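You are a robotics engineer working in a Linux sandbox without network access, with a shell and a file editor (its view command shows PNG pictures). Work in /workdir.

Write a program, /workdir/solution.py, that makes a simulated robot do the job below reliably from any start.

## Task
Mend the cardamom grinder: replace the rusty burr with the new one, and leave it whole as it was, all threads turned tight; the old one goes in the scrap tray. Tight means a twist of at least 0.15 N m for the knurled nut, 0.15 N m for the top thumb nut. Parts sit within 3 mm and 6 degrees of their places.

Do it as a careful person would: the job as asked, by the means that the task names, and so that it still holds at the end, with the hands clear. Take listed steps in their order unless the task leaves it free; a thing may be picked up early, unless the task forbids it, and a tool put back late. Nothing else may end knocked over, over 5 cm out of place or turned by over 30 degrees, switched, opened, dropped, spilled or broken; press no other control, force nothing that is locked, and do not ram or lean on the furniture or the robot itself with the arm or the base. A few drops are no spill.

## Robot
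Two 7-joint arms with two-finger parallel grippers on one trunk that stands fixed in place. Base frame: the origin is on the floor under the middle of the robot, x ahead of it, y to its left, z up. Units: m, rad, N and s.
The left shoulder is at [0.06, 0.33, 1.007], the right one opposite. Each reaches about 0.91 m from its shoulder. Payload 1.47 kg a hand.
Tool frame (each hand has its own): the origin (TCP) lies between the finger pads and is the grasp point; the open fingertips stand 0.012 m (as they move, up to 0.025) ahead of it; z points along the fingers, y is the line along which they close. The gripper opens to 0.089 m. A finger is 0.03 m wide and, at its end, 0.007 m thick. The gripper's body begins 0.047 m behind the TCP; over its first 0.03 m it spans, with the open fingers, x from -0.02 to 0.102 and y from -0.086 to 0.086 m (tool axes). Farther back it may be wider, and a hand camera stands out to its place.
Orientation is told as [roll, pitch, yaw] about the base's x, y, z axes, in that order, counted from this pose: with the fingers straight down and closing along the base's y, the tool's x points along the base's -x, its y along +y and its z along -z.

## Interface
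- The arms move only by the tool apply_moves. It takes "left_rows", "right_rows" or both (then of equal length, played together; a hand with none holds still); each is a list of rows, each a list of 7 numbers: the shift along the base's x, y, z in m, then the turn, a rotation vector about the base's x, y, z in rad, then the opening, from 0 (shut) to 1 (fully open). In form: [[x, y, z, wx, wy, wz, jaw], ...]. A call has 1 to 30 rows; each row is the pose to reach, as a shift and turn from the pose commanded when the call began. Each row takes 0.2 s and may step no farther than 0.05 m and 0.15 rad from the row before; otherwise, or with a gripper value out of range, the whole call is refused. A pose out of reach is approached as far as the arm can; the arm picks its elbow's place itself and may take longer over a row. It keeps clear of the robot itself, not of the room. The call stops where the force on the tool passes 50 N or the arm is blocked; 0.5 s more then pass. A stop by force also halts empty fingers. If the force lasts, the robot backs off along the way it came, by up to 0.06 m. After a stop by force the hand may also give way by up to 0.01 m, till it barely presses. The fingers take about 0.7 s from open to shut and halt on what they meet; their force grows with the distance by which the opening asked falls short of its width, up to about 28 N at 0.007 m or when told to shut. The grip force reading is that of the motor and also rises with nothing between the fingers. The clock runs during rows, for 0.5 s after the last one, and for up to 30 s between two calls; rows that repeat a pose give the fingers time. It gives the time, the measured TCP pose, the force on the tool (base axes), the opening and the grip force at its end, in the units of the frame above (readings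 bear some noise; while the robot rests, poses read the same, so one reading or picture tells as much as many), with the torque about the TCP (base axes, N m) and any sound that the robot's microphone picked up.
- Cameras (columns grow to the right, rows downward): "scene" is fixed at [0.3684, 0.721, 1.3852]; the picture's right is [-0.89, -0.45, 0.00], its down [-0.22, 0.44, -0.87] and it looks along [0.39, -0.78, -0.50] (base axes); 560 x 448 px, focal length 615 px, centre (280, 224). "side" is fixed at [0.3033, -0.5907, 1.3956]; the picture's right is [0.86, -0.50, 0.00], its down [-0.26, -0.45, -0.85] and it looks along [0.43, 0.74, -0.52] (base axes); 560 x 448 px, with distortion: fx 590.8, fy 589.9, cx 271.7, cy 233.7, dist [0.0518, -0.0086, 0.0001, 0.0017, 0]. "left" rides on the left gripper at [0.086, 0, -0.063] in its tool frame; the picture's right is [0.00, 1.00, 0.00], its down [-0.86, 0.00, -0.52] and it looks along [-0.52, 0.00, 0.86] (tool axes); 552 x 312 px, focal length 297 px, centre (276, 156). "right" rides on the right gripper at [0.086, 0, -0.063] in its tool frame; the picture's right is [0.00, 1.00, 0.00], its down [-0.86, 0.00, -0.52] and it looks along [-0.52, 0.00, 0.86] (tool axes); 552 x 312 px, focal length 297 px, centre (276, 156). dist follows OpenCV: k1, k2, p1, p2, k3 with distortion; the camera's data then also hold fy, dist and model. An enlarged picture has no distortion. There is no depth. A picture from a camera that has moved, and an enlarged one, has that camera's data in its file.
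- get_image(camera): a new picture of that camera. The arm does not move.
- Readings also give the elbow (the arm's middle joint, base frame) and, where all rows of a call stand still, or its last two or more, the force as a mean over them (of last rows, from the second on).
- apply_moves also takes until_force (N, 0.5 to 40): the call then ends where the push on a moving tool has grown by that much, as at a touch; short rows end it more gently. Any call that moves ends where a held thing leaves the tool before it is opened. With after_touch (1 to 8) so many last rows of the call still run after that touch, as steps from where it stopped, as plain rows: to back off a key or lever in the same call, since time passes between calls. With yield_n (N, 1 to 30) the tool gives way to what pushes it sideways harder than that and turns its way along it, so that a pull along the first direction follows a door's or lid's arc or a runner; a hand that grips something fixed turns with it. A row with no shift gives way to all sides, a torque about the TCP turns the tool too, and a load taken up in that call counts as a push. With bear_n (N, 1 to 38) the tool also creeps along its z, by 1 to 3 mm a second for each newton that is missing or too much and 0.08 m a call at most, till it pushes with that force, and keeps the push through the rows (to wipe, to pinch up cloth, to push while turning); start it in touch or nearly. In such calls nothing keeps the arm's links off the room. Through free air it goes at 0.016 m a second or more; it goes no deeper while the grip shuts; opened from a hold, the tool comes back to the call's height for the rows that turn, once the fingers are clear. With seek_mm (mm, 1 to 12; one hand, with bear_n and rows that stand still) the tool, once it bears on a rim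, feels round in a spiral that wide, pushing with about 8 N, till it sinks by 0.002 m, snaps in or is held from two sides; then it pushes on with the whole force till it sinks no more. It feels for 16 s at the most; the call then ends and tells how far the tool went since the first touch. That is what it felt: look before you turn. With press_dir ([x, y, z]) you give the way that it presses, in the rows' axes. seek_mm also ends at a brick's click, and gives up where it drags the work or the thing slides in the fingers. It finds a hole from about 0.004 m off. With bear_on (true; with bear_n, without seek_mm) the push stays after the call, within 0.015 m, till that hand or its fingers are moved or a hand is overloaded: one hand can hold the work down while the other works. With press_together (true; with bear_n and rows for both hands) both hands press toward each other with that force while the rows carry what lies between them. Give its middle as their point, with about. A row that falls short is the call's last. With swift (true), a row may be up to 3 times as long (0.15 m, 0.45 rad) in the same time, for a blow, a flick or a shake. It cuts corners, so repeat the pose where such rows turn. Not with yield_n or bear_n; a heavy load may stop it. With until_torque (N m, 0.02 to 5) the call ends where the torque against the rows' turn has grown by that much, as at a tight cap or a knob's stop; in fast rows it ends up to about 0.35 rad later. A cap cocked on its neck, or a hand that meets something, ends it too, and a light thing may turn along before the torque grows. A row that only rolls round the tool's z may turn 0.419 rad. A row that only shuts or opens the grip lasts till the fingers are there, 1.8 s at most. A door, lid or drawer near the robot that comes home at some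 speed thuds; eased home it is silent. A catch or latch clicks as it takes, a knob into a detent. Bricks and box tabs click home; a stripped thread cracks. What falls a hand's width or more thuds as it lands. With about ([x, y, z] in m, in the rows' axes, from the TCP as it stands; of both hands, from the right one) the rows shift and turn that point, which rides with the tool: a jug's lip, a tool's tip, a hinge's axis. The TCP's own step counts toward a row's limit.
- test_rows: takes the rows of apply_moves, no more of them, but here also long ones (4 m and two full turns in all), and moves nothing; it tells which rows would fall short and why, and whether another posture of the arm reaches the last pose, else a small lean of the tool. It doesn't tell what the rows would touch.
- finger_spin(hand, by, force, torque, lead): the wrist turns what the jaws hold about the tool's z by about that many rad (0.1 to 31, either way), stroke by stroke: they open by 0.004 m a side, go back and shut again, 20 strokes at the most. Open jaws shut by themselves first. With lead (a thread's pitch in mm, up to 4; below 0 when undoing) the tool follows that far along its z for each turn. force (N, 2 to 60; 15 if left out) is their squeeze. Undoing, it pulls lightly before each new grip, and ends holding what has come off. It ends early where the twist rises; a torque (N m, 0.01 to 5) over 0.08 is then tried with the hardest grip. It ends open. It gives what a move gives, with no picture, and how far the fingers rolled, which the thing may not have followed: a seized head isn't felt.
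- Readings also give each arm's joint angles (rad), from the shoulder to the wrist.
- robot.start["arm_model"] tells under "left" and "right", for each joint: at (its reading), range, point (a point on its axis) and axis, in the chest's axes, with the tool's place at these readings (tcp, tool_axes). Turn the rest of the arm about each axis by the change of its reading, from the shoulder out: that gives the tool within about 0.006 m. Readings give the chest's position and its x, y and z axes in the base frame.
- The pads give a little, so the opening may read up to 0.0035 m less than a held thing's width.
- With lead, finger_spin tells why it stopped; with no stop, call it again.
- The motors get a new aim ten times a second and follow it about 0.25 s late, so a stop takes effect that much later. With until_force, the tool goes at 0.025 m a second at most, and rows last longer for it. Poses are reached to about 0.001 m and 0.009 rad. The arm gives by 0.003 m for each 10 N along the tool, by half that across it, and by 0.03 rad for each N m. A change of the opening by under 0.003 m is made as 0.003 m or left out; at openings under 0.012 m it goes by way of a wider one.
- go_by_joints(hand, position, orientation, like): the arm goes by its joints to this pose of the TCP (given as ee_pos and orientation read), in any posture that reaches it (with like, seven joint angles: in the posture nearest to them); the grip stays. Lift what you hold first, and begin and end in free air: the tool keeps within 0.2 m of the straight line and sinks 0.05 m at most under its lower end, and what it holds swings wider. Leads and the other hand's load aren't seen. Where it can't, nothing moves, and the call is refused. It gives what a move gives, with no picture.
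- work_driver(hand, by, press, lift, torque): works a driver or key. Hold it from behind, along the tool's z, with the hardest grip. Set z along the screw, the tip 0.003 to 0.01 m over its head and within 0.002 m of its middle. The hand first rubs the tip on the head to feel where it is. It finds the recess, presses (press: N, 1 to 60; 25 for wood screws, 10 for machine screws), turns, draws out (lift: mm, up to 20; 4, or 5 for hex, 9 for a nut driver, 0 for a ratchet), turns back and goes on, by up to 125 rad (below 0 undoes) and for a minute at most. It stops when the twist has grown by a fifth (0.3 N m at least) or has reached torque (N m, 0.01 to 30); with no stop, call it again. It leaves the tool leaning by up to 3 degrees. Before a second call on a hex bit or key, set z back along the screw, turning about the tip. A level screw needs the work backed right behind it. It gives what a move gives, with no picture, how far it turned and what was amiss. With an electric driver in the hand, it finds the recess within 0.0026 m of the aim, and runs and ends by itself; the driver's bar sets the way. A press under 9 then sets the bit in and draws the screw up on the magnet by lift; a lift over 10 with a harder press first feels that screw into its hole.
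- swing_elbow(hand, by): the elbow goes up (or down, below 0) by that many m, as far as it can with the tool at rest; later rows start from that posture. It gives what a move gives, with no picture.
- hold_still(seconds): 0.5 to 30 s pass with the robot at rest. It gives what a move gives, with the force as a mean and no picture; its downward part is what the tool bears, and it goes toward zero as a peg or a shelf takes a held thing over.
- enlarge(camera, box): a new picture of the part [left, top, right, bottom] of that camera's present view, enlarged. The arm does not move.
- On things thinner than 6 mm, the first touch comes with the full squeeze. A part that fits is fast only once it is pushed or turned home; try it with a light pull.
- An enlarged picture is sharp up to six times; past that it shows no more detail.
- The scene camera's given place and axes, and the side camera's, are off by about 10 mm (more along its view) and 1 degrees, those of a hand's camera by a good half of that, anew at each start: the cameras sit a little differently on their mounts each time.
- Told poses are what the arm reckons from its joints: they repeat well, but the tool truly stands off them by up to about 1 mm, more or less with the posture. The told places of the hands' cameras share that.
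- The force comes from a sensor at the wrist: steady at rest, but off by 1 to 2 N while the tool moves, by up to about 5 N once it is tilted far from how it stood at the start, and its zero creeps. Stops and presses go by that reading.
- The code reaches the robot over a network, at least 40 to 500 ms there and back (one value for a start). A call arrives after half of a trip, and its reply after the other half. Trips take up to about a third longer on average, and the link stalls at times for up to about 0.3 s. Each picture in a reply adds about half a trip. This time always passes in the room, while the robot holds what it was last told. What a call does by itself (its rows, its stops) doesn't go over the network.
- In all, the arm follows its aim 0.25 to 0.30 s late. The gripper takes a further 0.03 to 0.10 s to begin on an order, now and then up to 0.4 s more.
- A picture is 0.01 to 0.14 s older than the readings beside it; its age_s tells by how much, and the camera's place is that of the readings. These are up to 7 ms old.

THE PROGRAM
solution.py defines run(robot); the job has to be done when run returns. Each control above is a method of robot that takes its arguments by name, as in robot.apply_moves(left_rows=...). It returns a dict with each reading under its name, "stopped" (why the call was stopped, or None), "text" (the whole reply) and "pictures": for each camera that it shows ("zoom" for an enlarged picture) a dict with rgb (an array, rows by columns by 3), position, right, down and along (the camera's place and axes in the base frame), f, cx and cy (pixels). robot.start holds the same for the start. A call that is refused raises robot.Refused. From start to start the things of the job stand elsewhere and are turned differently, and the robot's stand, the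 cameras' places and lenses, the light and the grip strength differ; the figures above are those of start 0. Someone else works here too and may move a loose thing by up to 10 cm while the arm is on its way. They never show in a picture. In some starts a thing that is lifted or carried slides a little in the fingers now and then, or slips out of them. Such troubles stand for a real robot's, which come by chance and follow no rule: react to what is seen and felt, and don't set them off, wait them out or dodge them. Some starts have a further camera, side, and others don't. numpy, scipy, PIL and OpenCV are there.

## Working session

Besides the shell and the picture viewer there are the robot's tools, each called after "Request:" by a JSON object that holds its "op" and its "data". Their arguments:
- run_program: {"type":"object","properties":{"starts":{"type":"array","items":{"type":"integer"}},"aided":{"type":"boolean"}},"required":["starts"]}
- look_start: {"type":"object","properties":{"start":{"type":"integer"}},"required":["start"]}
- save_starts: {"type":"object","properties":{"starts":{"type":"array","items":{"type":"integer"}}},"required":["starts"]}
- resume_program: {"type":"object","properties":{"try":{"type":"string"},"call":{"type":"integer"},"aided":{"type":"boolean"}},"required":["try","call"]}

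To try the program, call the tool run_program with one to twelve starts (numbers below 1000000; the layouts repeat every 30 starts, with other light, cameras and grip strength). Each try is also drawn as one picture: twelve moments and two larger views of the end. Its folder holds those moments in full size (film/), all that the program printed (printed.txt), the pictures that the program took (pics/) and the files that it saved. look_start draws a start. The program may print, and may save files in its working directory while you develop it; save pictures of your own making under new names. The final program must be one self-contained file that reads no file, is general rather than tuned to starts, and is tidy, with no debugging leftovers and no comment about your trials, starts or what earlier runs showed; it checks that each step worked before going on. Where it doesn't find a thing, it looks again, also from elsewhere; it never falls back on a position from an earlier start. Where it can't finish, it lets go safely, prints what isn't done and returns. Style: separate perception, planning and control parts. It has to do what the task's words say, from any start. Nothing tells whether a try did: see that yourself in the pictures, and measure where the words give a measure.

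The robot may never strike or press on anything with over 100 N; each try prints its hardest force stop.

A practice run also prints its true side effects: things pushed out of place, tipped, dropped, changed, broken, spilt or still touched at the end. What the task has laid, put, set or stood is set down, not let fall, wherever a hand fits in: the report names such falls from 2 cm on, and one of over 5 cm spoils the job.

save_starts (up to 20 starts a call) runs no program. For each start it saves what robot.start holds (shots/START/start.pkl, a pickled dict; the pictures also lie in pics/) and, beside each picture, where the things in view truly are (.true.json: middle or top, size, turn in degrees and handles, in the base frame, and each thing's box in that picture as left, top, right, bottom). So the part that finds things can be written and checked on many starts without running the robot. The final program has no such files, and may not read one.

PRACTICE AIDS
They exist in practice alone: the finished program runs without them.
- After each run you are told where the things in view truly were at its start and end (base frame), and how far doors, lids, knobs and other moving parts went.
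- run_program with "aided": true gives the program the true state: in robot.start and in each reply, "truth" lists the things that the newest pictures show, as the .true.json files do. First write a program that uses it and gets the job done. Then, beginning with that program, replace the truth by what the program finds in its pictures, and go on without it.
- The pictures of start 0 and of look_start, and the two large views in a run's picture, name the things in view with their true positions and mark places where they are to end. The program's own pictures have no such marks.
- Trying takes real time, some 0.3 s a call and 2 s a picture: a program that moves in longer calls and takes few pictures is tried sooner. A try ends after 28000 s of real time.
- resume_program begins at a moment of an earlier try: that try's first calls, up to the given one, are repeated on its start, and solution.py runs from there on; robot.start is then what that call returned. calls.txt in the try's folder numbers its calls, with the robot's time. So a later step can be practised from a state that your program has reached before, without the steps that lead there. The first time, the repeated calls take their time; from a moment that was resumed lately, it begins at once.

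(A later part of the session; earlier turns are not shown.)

```bash
cd /workdir && ls && wc -l src/* && cat build.sh && cat sum.sh && cat lg.sh && cat tr.sh && ls runs | tail -20
```

```text
build.sh
dev
lg.sh
m.png
m2.png
m_scene.png
mont.py
pics
runs
shots
solution.py
src
start0
sum.sh
summ.py
top.txt
tr.sh
   110 src/10_geometry.py
   304 src/20_models.py
   183 src/30_edges.py
   309 src/32_finding.py
   378 src/40_planning.py
   273 src/50_control.py
   650 src/60_job.py
  2207 total
#!/bin/sh
# build.sh            -> final solution.py ; build.sh dev [extra.py] -> with logging harness (+ experiment)
cd /workdir; cat src/*.py > solution.py
[ "$1" = dev ] && cat dev/harness.py $2 $3 >> solution.py
python3 -c "import ast;ast.parse(open('solution.py').read())" && python3 -B -c "import solution" && wc -l solution.py
#!/bin/sh
# sum.sh NNN : troubles of each try
for r in /workdir/runs/$1_*; do echo "${r#*start}: $(grep -h '^Trouble\|^Stopped\|^The ' $r/log.txt | grep -v 'tight' | sed 's/^The //; s/Trouble with the//; s/INJ drop/DROP/; s/  */ /g; s/out of sight or out of reach/LOST/; s/0\././g; s/: it left the fingers/ slip/' | tr '\n' ' ')"; done
#!/bin/sh
# lg.sh run [from-pattern] : compact log without the strokes
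sed -n "/${2:-##}/,\$p" /workdir/runs/$1/log.txt | grep -v 'unscrew\|run_down>regrip' | sed 's/stopped in row \([0-9]*\) (left hand)/STOP\1/; s/the force on the tool changed/force/; s/ q7=[^ ]*//; s/[a-z_]*>\([a-z_]*>[a-z_]* \)/\1/; s/[a-z_]*>\([a-z_]*>[a-z_]* \)/\1/; s/[a-z_]*>\([a-z_]*>[a-z_]* \)/\1/; s/, / /g; s/\([^0-9]\)0\./\1./g; s/   */ /g' | cut -c1-${3:-170}
#!/bin/sh
# tr.sh RUN [before] [after] [width]: log round each trouble
./lg.sh $1 '.' ${4:-190} | grep -v 'pic[0-9]' | grep -B${2:-4} -A${3:-10} '^Trouble\|^Stopped\|out of sight'
033_start136
033_start137
033_start138
033_start139
033_start140
033_start141
033_start142
033_start143
034_start132
034_start133
034_start137
034_start139
034_start144
034_start145
034_start146
034_start147
034_start148
034_start149
034_start150
034_start151
```

```bash
cd /workdir && cat src/60_job.py
```

```text
# ======================================================================================
# The job
# ======================================================================================

class Job:
    FIRST_GUESS = np.array([0.695, 0.07, 0.74])
    ATTEMPTS, STEPS = 7, 40

    def __init__(self, robot):
        self.arm, self.camera, self.scene = Arm(robot), Camera(robot), Scene()
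        self.load = None
        self.yaws = {}
        self.first_views = []
        self.missing = None
        self.scrapped, self.fitted, self.askew = False, set(), set()

    # ---- Seeing ------------------------------------------------------------------------

    def dressed(self, view):
        """The view, made to know what of it the fingers and their load hide."""
        self.arm.align(view.tool)
        view.in_the_way = [Thing(finger_solids(self.arm.opening), view.tool)]
        if self.load:
            self.sight_load(view)
        return view

    def look(self, point, radius):
        return self.dressed(self.camera.close_up(self.arm.tool, point, radius))

    def overviews(self):
        """Overviews of the work from one lookout after another, with what has changed in them."""
        scene = self.scene
        for index, pose in enumerate(lookouts(scene.mat.p if scene.mat else self.FIRST_GUESS)):
            if scene.body:
                self.travel(pose, FULL_OPENING)
            else:
                self.arm.unfold(pose)
            view = self.dressed(self.camera.overview())
            if self.first_views:
                view.compare(self.first_views[index], scene.mat.p[2])
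            yield view

    def get_bearings(self):
        """Find the grinder, learn from it how the camera sits, and then find the rest."""
        scene = self.scene
        self.arm.clear_other_arm()
        for overview in self.overviews():
            scene.mat, scene.mat_halves = find_mat(overview, self.FIRST_GUESS[2]) or (None, None)
            fit = scene.mat and find_grinder(overview, scene)
            if borne_out(fit, 0.5):
                break
        else:
            raise Stuck('the grinder is not to be seen')
        scene.body = fit.frame
        self.calibrate_camera()
        bar = plan_shaft_grasp(scene, HOPPER, scene.place_of(HOPPER)).heading
        scene.stack[HOPPER] = Frame.upright(UP * HOPPER.seat, bar - scene.body.yaw)
        self.yaws = {part: frame.yaw for part, frame in scene.stack.items()}
        overview.camera = overview.told * self.camera.mount
        scene.mat, scene.mat_halves = find_mat(overview, scene.body.p[2])
        self.take_stock(overview, [NEW_BURR])
        views = []
        for view in self.overviews():
            if scene.tray is None or NEW_BURR not in scene.loose:
                self.take_stock(view, [] if NEW_BURR in scene.loose else [NEW_BURR])
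            views.append(view)
        if scene.tray is None or NEW_BURR not in scene.loose:
            raise Stuck(f'the {"new burr" if scene.tray else "tray"} is not to be seen')
        for view in views:
            view.erase(scene.loose[NEW_BURR].out(NEW_BURR.middle), 0.025)
        self.first_views = views

    def calibrate_camera(self):
        scene = self.scene
        for _ in range(3):
            sightings = []
            for pose in calibration_poses(scene.body):
                if pose.lean == self.arm.aim.lean == 0 and apart(pose.p, self.arm.aim.p) < 0.003:
                    self.arm.play(self.arm.rolled(pose.heading - self.arm.aim.heading, 0.0))
                else:
                    self.arm.fly([pose], 0.045)
                view = self.look(scene.body.p + UP * 0.12, 0.085)
                fit = track(view, scene.grinder, scene.body, 0.02 if sightings else 0.035,
                            LOOSELY * [1, 1, 2, 0.3, 0.3, 1], rises=span(-0.024, 0.024, 0.006))
                if not sightings:
                    scene.body = Frame.upright(fit.frame.p, fit.frame.yaw)
                    for part in (HOPPER, CRANK):
                        place = fit.frame * scene.stack[part]
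                        place = best_yaw(view, part.at(place), place)
                        place = refine(view, part.at, place, STANDING, scene.things([part])).frame
                        scene.stack[part] = Frame.upright(UP * part.seat, place.yaw - fit.frame.yaw)
                if borne_out(fit, 0.5):
                    sightings.append((view, Frame(fit.frame.p, fit.frame.R)))
            if len(sightings) == 4:
                self.camera.mount, scene.body, miss = calibrate(sightings, scene.grinder)
                if miss < 0.8:
                    return
            fit = find_grinder(next(self.overviews()), scene)
            scene.body = fit.frame if borne_out(fit, 0.5) else scene.body
        raise Stuck('the pictures of the grinder do not agree')

    def take_stock(self, view, wanted):
        """Note where an overview shows the things; wanted is left listing those still to find."""
        scene = self.scene
        fit = track_grinder(view, scene)
        if not borne_out(fit):
            fit = find_grinder(view, scene)
        if borne_out(fit):
            scene.body = Frame.upright((*fit.frame.p[:2], scene.mat.p[2]), fit.frame.yaw)
        scene.tray = find_tray(view, scene.mat.p[2]) or scene.tray
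        for part in [part for part in scene.loose if part not in wanted]:
            fit = track_loose(view, scene, part, 0.004)
            if fit.count > 45 and fit.support < 0.45:
                scene.forget(part)
                wanted.append(part)
        for part in list(wanted):
            fit = find_loose(view, scene, part, scene.mat.p, 0.42)
            if borne_out(fit, 0.6, 25) and evidence(fit) > 1.5:
                scene.loose[part] = fit.frame
                wanted.remove(part)

    def survey(self, part=None):
        """Look over the work from one place after another, till all is accounted for."""
        self.scene.forget(part)
        wanted = [part] if part else []
        for view in self.overviews():
            self.scene.surprises = []
            self.take_stock(view, wanted)
            if not wanted:
                return
        if part in wanted:
            raise Lost(part)

    def sight_grinder(self, view, covers=()):
        fit = track_grinder(view, self.scene, covers)
        if not borne_out(fit, 0.5):
            self.survey()
            raise Mishap('the grinder was not where it had been')
        self.scene.body = fit.frame

    def look_down_shaft(self, part, expected):
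        """A view from over the grinder, with the hand turned to suit a part expected there."""
        scene = self.scene
        grasp = plan_shaft_grasp(scene, part, scene.body * expected)
        self.travel(self.over_shaft(grasp), part.opening)
        view = self.look(scene.body.p + UP * max(part.seat, 0.09), 0.062)
        self.sight_grinder(view, [] if part in scene.stack else part.at(scene.body * expected))
        return view

    def sight_on_shaft(self, part):
        """Look at a part from over the shaft; note and tell whether it is on it."""
        scene = self.scene
        expected = scene.stack.get(part, Frame.upright(UP * part.seat, self.yaws.get(part, 0.0)))
        fit = track_on_shaft(self.look_down_shaft(part, expected), scene, part, expected)
        there = borne_out(fit, 0.55 if part in scene.stack else 0.72)
        scene.forget(part)
        if there:
            scene.stack[part] = frame = scene.body.inverse() * fit.frame
            if part.solids is BURR and frame.p[2] < part.seat + 0.008:
                frame.p[2] = part.seat  # seen from straight above, its height hardly shows
        return there

    def sight_loose(self, part):
        """Look at a loose part from close by; note and tell whether it is there."""
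        scene = self.scene
        middle = scene.loose[part].out(part.middle)
        outline = scene.loose[part].out(part.surface)
        view = self.look((outline.min(0) + outline.max(0)) / 2, 0.06)
        fit = track_loose(view, scene, part, 0.008)
        if not borne_out(fit, 0.8):
            found = find_loose(view, scene, part, middle, 0.045)
            fit = max([fit, found] if borne_out(found, 0.65) else [fit], key=evidence)
        scene.forget(part)
        if borne_out(fit):
            scene.loose[part] = fit.frame
        return borne_out(fit)

    def sight_load(self, view):
        """Measure how the held part sits in the fingers."""
        view.in_the_way = [Thing(finger_solids(self.arm.opening), view.tool)]
        fit = track_held(view, self.load)
        if borne_out(fit, 0.45):
            self.load = self.load._replace(in_hand=view.tool.inverse() * fit.frame)
        view.in_the_way += self.load.part.at(view.tool * self.load.in_hand)

    def yaw_error(self, part):
        """Look how far a part under its nut is turned from how it was."""
        scene = self.scene
        self.rise()
        fit = track_clamped(self.look_down_shaft(part, scene.stack[part]), scene, part)
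        if borne_out(fit):
            scene.stack[part] = Frame.upright(UP * part.seat, fit.frame.yaw - scene.body.yaw)
        turned = scene.stack[part].yaw - self.yaws[part]
        return (turned + part.period / 2) % part.period - part.period / 2

    # ---- Moving about ------------------------------------------------------------------

    def travel(self, goal, opening=None):
        """Go to a pose round or over the things; with a part in hand, low and gently.

        The hand feels its way down to a goal that is not known to be clear.
        """
        arm, goal = self.arm, within_reach(goal)
        if arm.wound_up and not self.load and abs(goal.lean - arm.aim.lean) > 0.05:
            self.unwind()
        if self.load:
            points, margin, gap, step = self.load.points, 0.014, 0.012, 0.024
        else:
            widths = np.linspace(arm.opening, opening, 2 + int(abs(opening - arm.opening) / 0.025))
            points = np.vstack([hand_points(width) for width in widths])
            margin, gap, step = 0.020, 0.020, 0.036
            if opening > arm.jaw + 0.02:
                self.rise()
            arm.jaw = opening
        terrain = Terrain(self.scene, self.scene.obstacles())
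        doubtful = max(0.0, terrain.lift(goal.frame.out(points) - goal.p, goal.p, 0.002))
        above = within_reach(goal.shifted(UP * doubtful))
        arm.fly(plan_path(terrain, points, arm.aim, above, margin, gap), step)
        if doubtful and arm.lower(goal, 6) > 0.004:
            arm.fly([above], 0.012)
            raise Mishap('something is in the way')

    def rise(self, height=0.0):
        """Draw the open fingers straight up, out of the things and at least to this height."""
        arm, terrain = self.arm, Terrain(self.scene, self.scene.obstacles(), known=0.2)
        cloud = arm.aim.frame.out(hand_points(arm.opening)) - arm.aim.p
        lift = max(terrain.lift(cloud, arm.aim.p, 0.020) + 0.015, height - arm.aim.p[2])
        if lift > 0:
            arm.fly([within_reach(arm.aim.shifted(UP * lift * s)) for s in (0.5, 1)], 0.03)

    def unwind(self):
        """Give the arm its usual posture again. With the wrist straight the hand hardly swings."""
        arm = self.arm
        high = arm.aim.at_height(max(arm.aim.p[2], self.scene.mat.p[2] + 0.30))
        straight = Pose(high.p, azimuth(high.p), 0.9)
        if arm.move([high, straight], 0.024):
            raise Mishap('the hand met something on its way')
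        arm.unfold(straight)

    def over_shaft(self, pose):
        return pose.at_height(self.scene.body.p[2] + 0.208)

    def working_lean(self, part):
        frame = self.scene.body * Frame.upright(UP * part.seat, self.yaws.get(part, 0.0))
        return plan_shaft_grasp(self.scene, part, frame).lean

    # ---- Taking and putting ------------------------------------------------------------

    def reach_down(self, part, frame, grasp):
        """Bring the open fingers down round a part."""
        tips = grasp.frame.out(hand_points(self.arm.jaw))[:, 2].min()
        near = frame.out(part.surface)
        near = near[np.linalg.norm((near - grasp.p)[:, :2], axis=1) < 0.045]
        self.arm.fly([grasp.shifted(UP * (near[:, 2].max() - tips + 0.004))], 0.03)
        if self.arm.lower(grasp) > 0.003:
            raise Mishap('the fingers met something')

    def hold(self, part, frame, handle, serves=True):
        """Note a part as held; the jaws have brought its handle to their middle."""
        self.scene.forget(part)
        if not part.period and frame.tilt < 0.2:
            frame = frame.moved(spin=UP * (self.arm.aim.heading - frame.yaw))
        in_hand = self.arm.tool.inverse() * frame
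        aside = in_hand.out(np.array([handle.x, 0, (handle.low + handle.high) / 2]))[1]
        self.load = Load(part, in_hand.moved((0, -aside, 0)), handle.width, serves)

    def take_off(self, part):
        """Take a part off the shaft."""
        arm, scene = self.arm, self.scene
        if not self.sight_on_shaft(part):
            raise Mishap('it is not on the shaft')
        frame = scene.place_of(part)
        if part.pitch:
            frame = Frame.upright((*scene.body.p[:2], frame.p[2]))
        grasp = plan_shaft_grasp(scene, part, frame)
        self.reach_down(part, frame, grasp)
        if part.pitch:
            turns = THREAD_TURNS - max(0.0, scene.stack[part].p[2] - part.seat - MM) / part.pitch
            arm.unscrew(part, turns)
            frame = Frame.upright(frame.p + arm.aim.p - grasp.p)
        else:
            unloaded = arm.force
            arm.shut_on(part.width)
            arm.yield_sideways(unloaded)
        self.hold(part, frame, part.handles[0])
        top = arm.aim.shifted(UP * (scene.body.p[2] + OVER_SHAFT - frame.p[2]))
        arm.fly([top], 0.012)

    def pick_up(self, part):
        """Pick up a loose part, looking for it anew whenever it is not where it was."""
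        arm, scene = self.arm, self.scene
        for _ in range(6):
            pick = part in scene.loose and plan_pick(scene, part, self.working_lean(part))
            if not pick:
                self.survey(part)
                pick = plan_pick(scene, part, self.working_lean(part))
            if not pick:
                raise Lost(part)
            frame = scene.loose[part]
            hover = pick.pose.shifted(UP * (HOVER - min(part.grip, 0.02)))
            self.travel(hover, pick.handle.width + SLACK)
            if not self.sight_loose(part):
                scene.decoys.append(frame.out(part.middle))
                continue
            seen = scene.loose[part]
            swing = wrap(part.bearing(seen) - part.bearing(frame))
            if np.linalg.norm(seen.p - frame.p) < 0.004 and abs(swing) < 0.1:
                break
        else:
            raise Mishap('it is not where it seemed to be')
        scene.decoys = []
        grasp = Pose(seen.p + turn(UP * swing) @ (pick.pose.p - frame.p),
                     pick.pose.heading + swing, pick.pose.lean)
        self.reach_down(part, seen, grasp)
        arm.shut_on(pick.handle.width)
        self.hold(part, seen, pick.handle, pick.serves)
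        arm.fly([within_reach(arm.aim.shifted(UP * rise)) for rise in (0.025, 0.05)], 0.016)

    def set_down(self, spot, ground):
        """Put the held part down on a spot, if the ground there has the colour that it should."""
        arm, scene, part = self.arm, self.scene, self.load.part
        heading = easiest(spot.yaw - self.load.askew, spot.foot)
        self.travel(self.load.resting_pose(spot.foot, heading).shifted(
            UP * 0.062 - 0.02 * level(heading)))
        view = self.look(spot.foot + UP * 0.03, 0.07)
        footprint = Frame.upright(*spot).out(underside(part.surface) * [1, 1, 0])
        around = np.vstack([footprint + shift for shift in circle(0.005, 4)]
                           + [spot.foot + circle(part.width / 2 + 0.014, 24)])
        around = around[scene.on_mat(around, 0.003)]
        known = scene.things() if ground is is_blue else scene.grinder(scene.body)
        if ground_flaws(view, ground, around, known) > 3 + 4 * len(scene.surprises) ** 2:
            scene.surprises.append(spot.foot)
            raise Mishap('the place for it had changed')
        pose = self.load.resting_pose(spot.foot, heading)
        self.travel(pose.shifted(UP * 0.012))
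        for _ in range(3):
            if arm.lower(pose.shifted(-UP * 0.005), 2.5) < 0.008:
                break
        else:
            arm.move([pose.shifted(UP * 0.06)], 0.012)
            scene.surprises.append(spot.foot)
            raise Mishap('something is under it')
        frame = self.let_go()
        scene.loose[part] = Frame.upright((*frame.p[:2], spot.foot[2]), frame.yaw)
        self.rise(arm.aim.p[2] + 0.05)
        if not self.sight_loose(part):
            raise Mishap('it does not stay where it was put')

    def let_go(self):
        """Open the fingers; tells where the part was."""
        load, self.load = self.load, None
        frame = self.arm.tool * load.in_hand
        self.arm.open(load.width + SLACK)
        return frame

    def park(self):
        """Put the held part on the mat, leaving room for those still to come off."""
        scene, part = self.scene, self.load.part
        stripping = RUSTY_BURR in scene.stack
        later = [other for other in ABOVE_BURR if stripping and other in scene.stack]
        for parts in (later + [part], [part]):
            leans = {other: self.working_lean(other) for other in parts}
            spot = plan_parking(scene, self.load, leans)
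            if spot:
                return self.set_down(spot, is_blue)
        raise Stuck(f'there is no room on the mat for the {part.name}')

    def insertion_pose(self, height, yaw):
        """The pose that holds the part on the shaft's axis with its foot at this height."""
        load, body = self.load, self.scene.body
        over = body.p + UP * OVER_SHAFT
        heading = max(shaft_headings(self.scene, load.part, body.yaw + yaw - load.askew),
                      key=lambda heading: min(0.002, spare_reach(*load.pose(over, heading))))
        return load.pose(body.p + UP * height, heading)

    def slide_down(self, height, yaw):
        """Lower the held part from over the shaft to this height. Tells whether it got there."""
        arm = self.arm
        goal = self.insertion_pose(height - 0.003, yaw)
        for attempt in range(5):
            if arm.lower(goal) < 0.0047:
                return True
            foot = (arm.tool * self.load.in_hand).p
            self.sight_load(self.camera.close_up(arm.tool, foot + self.load.part.middle, 0.05))
            goal = goal.at_height(self.insertion_pose(height - 0.003, yaw).p[2])
            if attempt and arm.tool.p[2] - goal.p[2] > 0.0047:
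                arm.seek()
                goal = arm.aim.at_height(goal.p[2])
        return False

    def put_on(self, yaw):
        """Slide the held part down the shaft to its seat, or start a nut on its thread."""
        arm, scene, part = self.arm, self.scene, self.load.part
        rest = part.seat + THREAD_TURNS * part.pitch
        self.travel(self.insertion_pose(OVER_SHAFT + 0.008, yaw))
        for _ in range(2):
            self.sight_grinder(self.look(scene.body.p + UP * 0.15, 0.06))
            arm.fly([within_reach(self.insertion_pose(SHAFT_TOP + 0.004, yaw))], 0.012)
            if self.slide_down(rest, yaw) and (not part.pitch or self.start_thread()):
                frame = self.let_go()
                scene.stack[part] = Frame.upright(UP * rest, frame.yaw - scene.body.yaw)
                return
            height = self.insertion_pose(OVER_SHAFT + 0.002, yaw).p[2]
            arm.fly([arm.aim.at_height(height)], 0.012)
        self.load = self.load._replace(serves=False)
        raise Mishap('it does not go onto the shaft')

    def start_thread(self):
        """Give the held nut a part of a turn about its own axis. Tells whether it has taken."""
        arm, load = self.arm, self.load
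        foot = (arm.aim.frame * load.in_hand).p - UP * 0.7 * MM
        arm.move([load.pose(foot, arm.aim.heading - angle) for angle in span(0, 1.2, 0.25)], 0.003)
        return arm.tug()

    def reach_for_nut(self, nut):
        """Bring the open fingers round a nut that is on the shaft."""
        arm, scene = self.arm, self.scene
        frame = Frame(scene.body.p + UP * scene.stack[nut].p[2])
        grasp = grasp_pose(nut, frame.p, azimuth(frame.p), 0.0)
        if np.linalg.norm(arm.aim.p - grasp.p) > 0.012:
            self.travel(self.over_shaft(grasp), nut.opening)
            self.reach_down(nut, frame, grasp)
        else:
            arm.fly([grasp._replace(heading=arm.aim.heading)], 0.003)

    def swing(self, part, nut, angle):
        """Turn the part under a loose nut: the fingers straddle the nut and push a spoke."""
        arm, scene = self.arm, self.scene
        opening, sense = nut.width + 0.009, np.sign(angle)
        spoke = next(solid for solid in part.solids if isinstance(solid, Block))
        corner = np.array([FINGER_HALF, opening / 2])
        idle = np.arctan2(corner[1], corner[0]) - np.arcsin(spoke.high[1] / np.linalg.norm(corner))
        frame = scene.place_of(part)
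        heading = min((easiest(frame.yaw + flip, frame.p) for flip in (0, np.pi)),
                      key=lambda h: abs(h + sense * idle - azimuth(frame.p)))
        tips = scene.body.p + UP * (part.seat + spoke.high[2] - 0.005)
        pose = pinch(tips, opening, heading, 0.0)
        self.travel(self.over_shaft(pose), opening)
        self.reach_down(nut, scene.place_of(nut), pose)
        arm.play(arm.rolled(sense * idle + angle, 0.0, 0.1), until_torque=0.1)
        arm.play(arm.rolled(-sense * 0.3, 0.0))
        self.rise()

    def crank_round(self, angle):
        """Turn the crank a little way by its knob."""
        arm, frame, knob = self.arm, self.scene.place_of(CRANK), CRANK.handles[-1]
        poses = plan_cranking(frame, knob, angle)
        self.travel(self.over_shaft(poses[0]), knob.width + SLACK)
        self.reach_down(CRANK, frame, poses[0])
        arm.shut_on(knob.width)
        arm.move(poses[1:], 0.003, until_force=4)
        arm.open(knob.width + SLACK)
        self.rise()

    def square_up(self, part, nut):
        """Loosen a nut and turn the part under it to how it was, but for the drag to come."""
        self.reach_for_nut(nut)
        self.arm.loosen(nut)
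        self.scene.stack[nut] = Frame(UP * (nut.seat + nut.pitch / 2))
        for _ in range(4):
            error = self.yaw_error(part) - part.drag[1]
            if abs(error) < 0.03:
                return
            if part is CRANK:
                self.crank_round(-np.clip(error, -0.8, 0.8))
            else:
                self.swing(part, nut, -np.clip(error, -0.8, 0.8))

    def run_down(self, nut):
        self.reach_for_nut(nut)
        self.arm.run_down(nut, (self.scene.stack[nut].p[2] - nut.seat) / nut.pitch - 0.2)
        self.arm.open(nut.opening)
        self.scene.stack[nut] = Frame(UP * nut.seat)

    def tighten(self, nut):
        self.reach_for_nut(nut)
        twist = self.arm.tighten(nut)
        self.arm.open(nut.opening)
        if twist < TIGHT:
            raise Mishap(f'it bore a twist of only {twist:.2f} N m')
        print(f'The {nut.name} is tight: {twist:.2f} N m.')

    def fasten(self, nut):
        """Run a nut down and tighten it, and see that the part under it is turned as it was."""
        under = ABOVE_BURR[ABOVE_BURR.index(nut) - 1]
        for last in (False, False, False, True):
            self.run_down(nut)
            if abs(self.yaw_error(under) - under.drag[1]) < 0.06 or last:
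                self.tighten(nut)
                if abs(self.yaw_error(under)) < SQUARE:
                    return
            if not last:
                self.square_up(under, nut)
        self.askew.add(under)

    def take(self, part):
        """Get the part into the fingers, in any way."""
        if part in self.scene.stack:
            self.take_off(part)
        elif not self.load:
            self.pick_up(part)

    # ---- The steps ---------------------------------------------------------------------

    def remove(self, part):
        """Take a part off the grinder, or from wherever it has fallen, and put it on the mat."""
        self.fitted.discard(part)
        self.askew.discard(part)
        self.take(part)
        self.park()
        if self.scene.surprises:
            self.survey()

    def find(self, part):
        """Try once more to get the missing part, and put it on the mat."""
        try:
            self.remove(part)
        except Lost:
            raise Stuck(f'the {part.name} cannot be got at') from None
        self.missing = None

    def scrap(self, part):
        """Put a part in the tray, unless it is seen to lie there."""
        scene = self.scene
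        if self.load and scene.surprises:
            self.park()
        if scene.surprises:
            self.survey()
        if not scene.tray_holds(part):
            self.take(part)
            spot = plan_scrapping(scene, self.load)
            if spot is None:
                raise Stuck('the tray is out of reach')
            self.set_down(spot, is_red)
        self.scrapped = True

    def seated(self, part, slack=0.0):
        """Whether a part was seen on its seat. The crank droops there till its nut is on."""
        frame = self.scene.stack.get(part)
        rise, tilt = (0.0055, 0.2) if part is CRANK else (0.003 + slack, 0.08)
        return (frame is not None and -0.003 < frame.p[2] - part.seat < rise
                and apart(frame.p, (0, 0)) < 0.003 and frame.tilt < tilt)

    def fit(self, part):
        if not self.seated(part, THREAD_TURNS * part.pitch):
            for _ in range(5):
                self.take(part)
                if self.load.serves:
                    break
                self.park()
            else:
                raise Mishap('it could not be gripped the right way')
            self.put_on(self.yaws.get(part, 0.0) + sum(part.drag))
        if part.pitch:
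            self.fasten(part)
        self.rise()
        if not (self.sight_on_shaft(part) and self.seated(part)):
            raise Mishap('it does not sit on its seat')
        self.fitted.add(part)

    def check(self, part):
        """See that the scrapped part still lies in the tray."""
        if not self.load:
            self.survey()
        self.scrapped = self.scene.tray_holds(part)
        self.scrap(part)

    def recover(self, part, mishap):
        """Find out how things stand after a mishap."""
        arm, scene = self.arm, self.scene
        if isinstance(mishap, Slipped):
            self.load = None
            scene.forget(part)
        if self.load:
            if arm.wound_up:
                self.unwind()
            return
        arm.open(min(FULL_OPENING, max(arm.opening, part.width) + 0.013))
        if arm.wound_up:
            self.unwind()
        self.rise()
        if part in scene.loose:
            self.survey()
        elif not self.sight_on_shaft(part):
            self.survey(part)

    def persist(self, step, part):
        """Carry out a step, trying again after each mishap. Tells whether it came to its end."""
        mishap = None
        for _ in range(self.ATTEMPTS):
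            try:
                if mishap:
                    self.recover(part, mishap)
                step(part)
                return True
            except Mishap as trouble:
                print(f'Trouble with the {part.name}: {trouble}.')
                mishap = trouble
            except Lost:
                print(f'The {part.name} is out of sight or out of reach.')
                self.missing, self.scene.decoys = part, []
                return False
        raise Stuck(f'the {part.name} gave trouble again and again')

    def due(self):
        """The next step and its part. A missing part may lie in the hopper, so that comes off."""
        on_shaft = [part for part in ABOVE_BURR if part in self.scene.stack]
        if self.missing:
            covered = HOPPER in on_shaft and self.missing.seat > HOPPER.seat
            return (self.remove, on_shaft[-1]) if covered else (self.find, self.missing)
        if not self.scrapped and on_shaft and not self.fitted:
            return self.remove, on_shaft[-1]
        if not self.scrapped:
            return self.scrap, RUSTY_BURR
        to_fit = [part for part in (NEW_BURR, *ABOVE_BURR) if part not in self.fitted]
        return (self.fit, to_fit[0]) if to_fit else (self.check, RUSTY_BURR)

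    def work(self):
        self.get_bearings()
        for _ in range(self.STEPS):
            step, part = self.due()
            if self.persist(step, part) and step == self.check:
                return
        raise Stuck('things keep going astray')

    def undone(self):
        unfitted = [part for part in (NEW_BURR, *ABOVE_BURR) if part not in self.fitted]
        return (['scrap the rusty burr'] * (not self.scrapped)
                + [f'fit the {part.name}' for part in unfitted]
                + [f'turn the {part.name} as it was' for part in self.askew])

    def withdraw(self):
        """Put down what is held and take the hand away from the work."""
        if self.load:
            self.park()
        if self.scene.body:
            self.arm.open(self.arm.opening + 0.013)
            self.rise()
            self.travel(next(lookouts(self.scene.mat.p)), FULL_OPENING)


def run(robot):
    job = Job(robot)
    for stage in (job.work, job.withdraw):
        try:
            stage()
        except (Mishap, Stuck, robot.Refused) as reason:
            print(f'Stopped: {reason}.')
    undone = job.undone()
    print('Not done: ' + ', '.join(undone) + '.' if undone else 'The grinder is mended.')
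```

```bash
cd /workdir && ./build.sh && ./sum.sh 034 && cat src/50_control.py
```

```text
2207 solution.py
132: DROP knurled nut at [-.06 .1 .11]  knurled nut slip. DROP new burr at [ .03 -.09 .15]  new burr slip. DROP crank at [-. .05 .19]  crank slip. grinder is mended. 
133: DROP crank at [-.01 .13 .09]  crank slip.  crank: it does not stay where it was put. DROP grinding ring at [-.05 -.16 .09]  grinding ring slip.  thumb nut slip. DROP thumb nut at [.02 .07 .17]  thumb nut slip. grinder is mended. 
137: DROP crank at [-. -.09 .13]  crank slip. DROP rusty burr at [ .02 -.13 .12]  rusty burr slip. DROP new burr at [-.05 -.17 .1 ]  new burr slip.  knurled nut slip.  knurled nut slip.  knurled nut: the jaws did not close on it.  knurled nut: the jaws did not close on it.  knurled nut: the jaws did not close on it.  knurled nut: the jaws did not close on it.  knurled nut: the jaws did not close on it. Stopped: the knurled nut gave trouble again and again. 
139: DROP thumb nut at [-.01 .04 .19]  thumb nut slip. thumb nut is LOST. DROP crank at [-.02 .09 .17]  crank slip.  hopper: the fingers met something. Stopped: the thumb nut cannot be got at. 
144: DROP knurled nut at [. .03 .19]  knurled nut slip. knurled nut is LOST.  hopper: the fingers met something.  hopper: the fingers met something.  hopper: the fingers met something.  hopper: the fingers met something.  hopper: the fingers met something.  hopper: the fingers met something.  hopper: the fingers met something. Stopped: the hopper gave trouble again and again. 
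145: DROP thumb nut at [-.02 .16 .09]  thumb nut slip.  thumb nut: the jaws did not close on it. DROP thumb nut at [. .17 .08]  thumb nut slip. DROP crank at [.01 .01 .21]  crank slip.  crank slip. crank is LOST.  thumb nut slip. grinder is mended. 
146: DROP hopper at [-.02 .04 .23]  hopper slip. hopper is LOST. Stopped: the hopper cannot be got at. 
147: DROP knurled nut at [.03 .06 .16]  knurled nut slip. knurled nut is LOST. DROP hopper at [-.01 -.02 .24]  hopper slip. hopper is LOST. Stopped: the hopper cannot be got at. 
148: DROP thumb nut at [.01 .05 .16]  thumb nut slip. thumb nut is LOST.  knurled nut: the fingers met something.  knurled nut: the fingers met something.  knurled nut: the fingers met something.  knurled nut: the fingers met something.  knurled nut: the fingers met something.  knurled nut: the fingers met something.  knurled nut: the fingers met something. Stopped: the knurled nut gave trouble again and again. 
149: DROP knurled nut at [. .02 .2 ]  knurled nut slip. DROP knurled nut at [. .08 .15]  knurled nut slip. DROP knurled nut at [-.01 .16 .09]  knurled nut slip. grinder is mended. 
150: DROP crank at [-.06 -.04 .16]  crank slip.  hopper slip.  grinding ring slip.  grinding ring: something is under it. DROP hopper at [.05 .08 .15]  hopper slip. DROP hopper at [.03 .06 .18]  hopper slip. hopper is LOST. Stopped: the hopper cannot be got at. 
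151: DROP crank at [. .04 .21]  crank slip. crank is LOST. Stopped: the crank cannot be got at. 
# ======================================================================================
# Control
# ======================================================================================

class Mishap(Exception):
    """A step went wrong in a way that another attempt may mend."""


class Slipped(Mishap):
    """The part has left the fingers."""


class Lost(Exception):
    """A part is nowhere to be seen, or lies where it can't be gripped."""


class Stuck(Exception):
    """The job can't be finished."""


class Arm:
    """The left arm. Its poses are those that the hand camera tells, so both agree."""
    DOWN = np.diag([-1.0, 1.0, -1.0])
    EASY_POSTURE = [0.2, 0.1, 0.25, 1.5, -0.1, 0.9, 0.45]
    ROLL_STEP, TURN_STEP = 0.41, 0.135

    def __init__(self, robot):
        self.robot = robot
        self.reading = robot.start
        self.aim = None
        self.drift = np.zeros(3)
        self.jaw = FULL_OPENING
        self.gripped = None

    @property
    def tool(self):
        turned = Rotation.from_euler('xyz', self.reading['left_orientation']).as_matrix()
        return Frame(self.reading['left_ee_pos'] + self.drift, turned @ self.DOWN)

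    @property
    def force(self):
        return np.array(self.reading['left_force'])

    @property
    def twist(self):
        return self.reading['left_moment'][2]

    @property
    def opening(self):
        return self.reading['left_grip_width']

    @property
    def wrist(self):
        return self.reading['left_joint angles'][6]

    @property
    def wound_up(self):
        """Whether the forearm is rolling over into a posture that has less reach."""
        roll, bend = self.reading['left_joint angles'][4:6]
        return abs(roll) > (0.9 if bend < 0 else 2.4)

    def clear_other_arm(self):
        """Swing the right arm aside about its shoulder."""
        arm = np.array(self.reading['right_ee_pos']) - SHOULDER * [1, -1, 1]
        rows = [[*(turn(UP * angle) @ arm - arm), 0, 0, angle, 1] for angle in -span(0, 0.9, 0.08)]
        self.reading = self.robot.apply_moves(right_rows=np.array(rows[1:]).tolist())

    def unfold(self, pose):
        """Go to a pose in the posture that all later moves keep."""
        angles = Rotation.from_matrix(pose.frame.R @ self.DOWN).as_euler('xyz')
        self.reading = self.robot.go_by_joints(hand='left', position=(pose.p - self.drift).tolist(),
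                                               orientation=angles.tolist(), like=self.EASY_POSTURE)
        self.aim = pose

    def align(self, tool):
        """Take note of where a picture, taken in free air, tells that the tool is."""
        shift = tool.p - self.tool.p
        self.drift += shift
        self.aim = self.aim.shifted((shift + tool.p - self.aim.p) / 2)

    def measured_pose(self, near):
        tool = self.tool
        heading = np.arctan2(tool.R[0, 1], -tool.R[1, 1])
        lean = np.arctan2(tool.R[2, 0], -tool.R[2, 2])
        return Pose(tool.p, near.heading + wrap(heading - near.heading), float(lean))

    def resume_from(self, path):
        """After a stop, find where on the path the commanded pose has come to rest."""
        fine = [a.towards(b, s) for a, b in zip(path, path[1:]) for s in span(0, 1, 0.05)]
        tool = self.tool
        near = min(fine, key=lambda pose: np.linalg.norm(pose.p - tool.p)
                   + 0.05 * np.linalg.norm(pose.frame.R - tool.R))
        measured = self.measured_pose(near)
        if apart(near.p, tool.p) > 1.5 * MM or abs(near.lean - measured.lean) > 0.02:
            return measured
        return near.at_height(tool.p[2])

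    def play(self, poses, jaws=None, **guards):
        """Run one row for each pose. Tells whether the arm was stopped on the way."""
        jaws = jaws or [self.jaw] * len(poses)
        while poses:
            rows = self.rows(poses, jaws)
            self.reading = self.robot.apply_moves(left_rows=rows, **guards)
            path, self.jaw = [self.aim, *poses[:len(rows)]], jaws[len(rows) - 1]
            poses, jaws = poses[len(rows):], jaws[len(rows):]
            stopped = bool(self.reading['stopped'])
            self.aim = self.resume_from(path) if stopped else path[-1]
            if self.gripped and self.opening < self.gripped - 0.006:
                self.gripped = None
                raise Slipped('it left the fingers')
            if stopped:
                return True
        return False

    def rows(self, poses, jaws):
        """The rows for as many of the poses as go into one call."""
        rows, back = [], self.aim.frame.R.T
        rolling = all(pose.lean == self.aim.lean == 0 for pose in poses[:30])
        for pose, jaw in zip(poses[:30], jaws):
            if rolling:
                spin = UP * (pose.heading - self.aim.heading)
            else:
                spin = Rotation.from_matrix(pose.frame.R @ back).as_rotvec()
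                if rows and np.linalg.norm(spin - rows[-1][3:6]) > 0.148:
                    break
            row = [*(pose.p - self.aim.p), *spin, min(1, jaw / FULL_OPENING)]
            rows.append([float(value) for value in row])
        return rows

    def move(self, way, step, **guards):
        """Follow straight lines through the poses, by at most a step in each row."""
        way = [self.aim, *way]
        legs = [max(np.linalg.norm(b.p - a.p) / step, 1e-6,
                    np.hypot(b.heading - a.heading, b.lean - a.lean) / self.TURN_STEP)
                for a, b in zip(way, way[1:])]
        ends = np.cumsum([0, *legs])
        poses = []
        for at in span(0, ends[-1], 1)[1:-1]:
            leg = np.searchsorted(ends, at) - 1
            poses.append(way[leg].towards(way[leg + 1], (at - ends[leg]) / legs[leg]))
        return self.play(poses + way[-1:], **guards)

    def fly(self, way, step):
        """Move through free air, and make sure of having got there."""
        unloaded = self.force
        for _ in range(2):
            stopped = self.move(way, step)
            measured = self.measured_pose(self.aim)
            if stopped or np.linalg.norm(self.force - unloaded) > 7:
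                self.aim = measured
                self.move([measured.shifted(UP * 0.02)], 0.01)
                raise Mishap('the hand met something on its way')
            if (np.linalg.norm(measured.p - self.aim.p) < 2.5 * MM
                    and np.linalg.norm(self.tool.R - self.aim.frame.R) < 0.04):
                return
            self.aim, way = measured, way[-1:]
        if np.linalg.norm(self.aim.p - way[-1].p) > 0.005:
            raise Mishap('the arm does not reach that far')

    def lower(self, pose, force=3.5):
        """Creep to the pose till something is felt. Tells how far above it the tool ended."""
        self.move([pose], 0.003, until_force=force)
        return self.tool.p[2] - pose.p[2]

    def seek(self):
        """Feel round, pressing down lightly, till the held part finds its way on."""
        self.play([self.aim] * 2, bear_n=8, seek_mm=3, press_dir=[0, 0, -1])
        self.aim = self.aim._replace(p=self.tool.p)

    def open(self, width):
        self.gripped = None
        self.play([self.aim], [width])

    def shut_on(self, width, poses=()):
        """Shut the jaws, after going through any poses, on something this wide."""
        poses = list(poses) or [self.aim]
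        self.play(poses, [self.jaw] * (len(poses) - 1) + [0.0])
        if abs(self.opening - width) > 0.004:
            raise Mishap('the jaws did not close on it')
        self.gripped = self.opening

    def yield_sideways(self, unloaded):
        """Move till something gripped that can't move aside pushes no more."""
        for _ in range(3):
            push = (self.force - unloaded) * [1, 1, 0]
            if np.linalg.norm(push) < 2:
                return
            self.play([self.aim.shifted(np.clip(push * 0.2 * MM, -2 * MM, 2 * MM))])

    def rolled(self, angle, rise, step=ROLL_STEP):
        """The poses that roll the upright tool by an angle while it rises."""
        end = Pose(self.aim.p + UP * rise, self.aim.heading + angle, 0.0)
        return [self.aim.towards(end, s) for s in span(0, 1, step / max(abs(angle), step))[1:]]

    def regrip(self, part, wrist):
        """Let go of a nut, roll the wrist to this angle and grip the nut again."""
        poses = [self.aim, *self.rolled(wrist - self.wrist, 0.0)]
        self.gripped, self.jaw = None, part.width + 0.010
        self.shut_on(part.width, poses + poses[-1:])

    def tug(self):
        """Pull lightly on the held nut. Tells whether its thread holds it; if not, it is lifted."""
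        low, height = self.aim, self.tool.p[2]
        stopped = self.move([low.shifted(UP * 0.005)], 0.001, until_force=5)
        held = stopped or self.tool.p[2] < height + 0.002
        if held:
            self.move([low], 0.002)
        return held

    def unscrew(self, nut, turns):
        """Turn a nut off its thread; it is on by about so many turns. Ends holding it."""
        unloaded, done = self.force, 0.0
        while done < 2 * np.pi * (THREAD_TURNS + 4):
            self.regrip(nut, -WRIST_RANGE)
            self.yield_sideways(unloaded)
            angle = WRIST_RANGE - self.wrist
            self.play(self.rolled(angle, nut.pitch * angle / (2 * np.pi)))
            done += angle
            if done > 2 * np.pi * turns + 1 and not self.tug():
                return
        raise Stuck(f'the {nut.name} does not come off')

    def run_down(self, nut, turns):
        """Turn a nut down its thread till it meets resistance, due in about so many turns."""
        unloaded, left = self.force, 2 * np.pi * turns - 1.0
        while left > -2 * np.pi * 2.5:
            if self.wrist < 0.6 - WRIST_RANGE or not self.gripped:
                self.regrip(nut, WRIST_RANGE)
                self.yield_sideways(unloaded)
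            angle = self.wrist + WRIST_RANGE
            if left > 0.3:
                angle, step = min(angle, left), self.ROLL_STEP
            else:
                angle, step = min(angle, 3.0), 0.12
            sink = nut.pitch * angle / (2 * np.pi) * (self.force[2] - unloaded[2] < 5)
            if self.play(self.rolled(-angle, -sink, step), until_torque=0.08):
                return
            left -= angle
        raise Mishap('it does not take to its thread')

    def tighten(self, nut):
        """Twist a nut that has run down till it is firm. Tells the twist that it has borne.

        Where the fingers creep round it before that, brisk strokes take it as far as they can.
        """
        self.open(nut.width + 0.010)
        unloaded = self.twist
        self.regrip(nut, WRIST_RANGE)
        twists = [self.twist - unloaded]
        for _ in range(16):
            self.play(self.rolled(-np.clip((FIRM - twists[-1]) / 3.5, 0.025, 0.06), 0.0) * 2)
            twists.append(self.twist - unloaded)
            if twists[-1] > FIRM:
                return twists[-1]
        for stroke in range(2):
            if stroke:
                self.regrip(nut, WRIST_RANGE)
            self.play(self.rolled(-WRIST_RANGE - self.wrist, 0.0, 0.3))
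            twists.append(self.twist - unloaded)
        return max(twists)

    def loosen(self, nut):
        """Back a nut off its seat by half turns, till it turns freely."""
        force, twist = self.force, self.twist
        for _ in range(4):
            self.regrip(nut, -np.pi / 2)
            self.yield_sideways(force)
            self.play(self.rolled(np.pi, nut.pitch / 2))
            if abs(self.twist - twist) < 0.06:
                return self.open(nut.opening)
        raise Mishap('it does not come loose')
```

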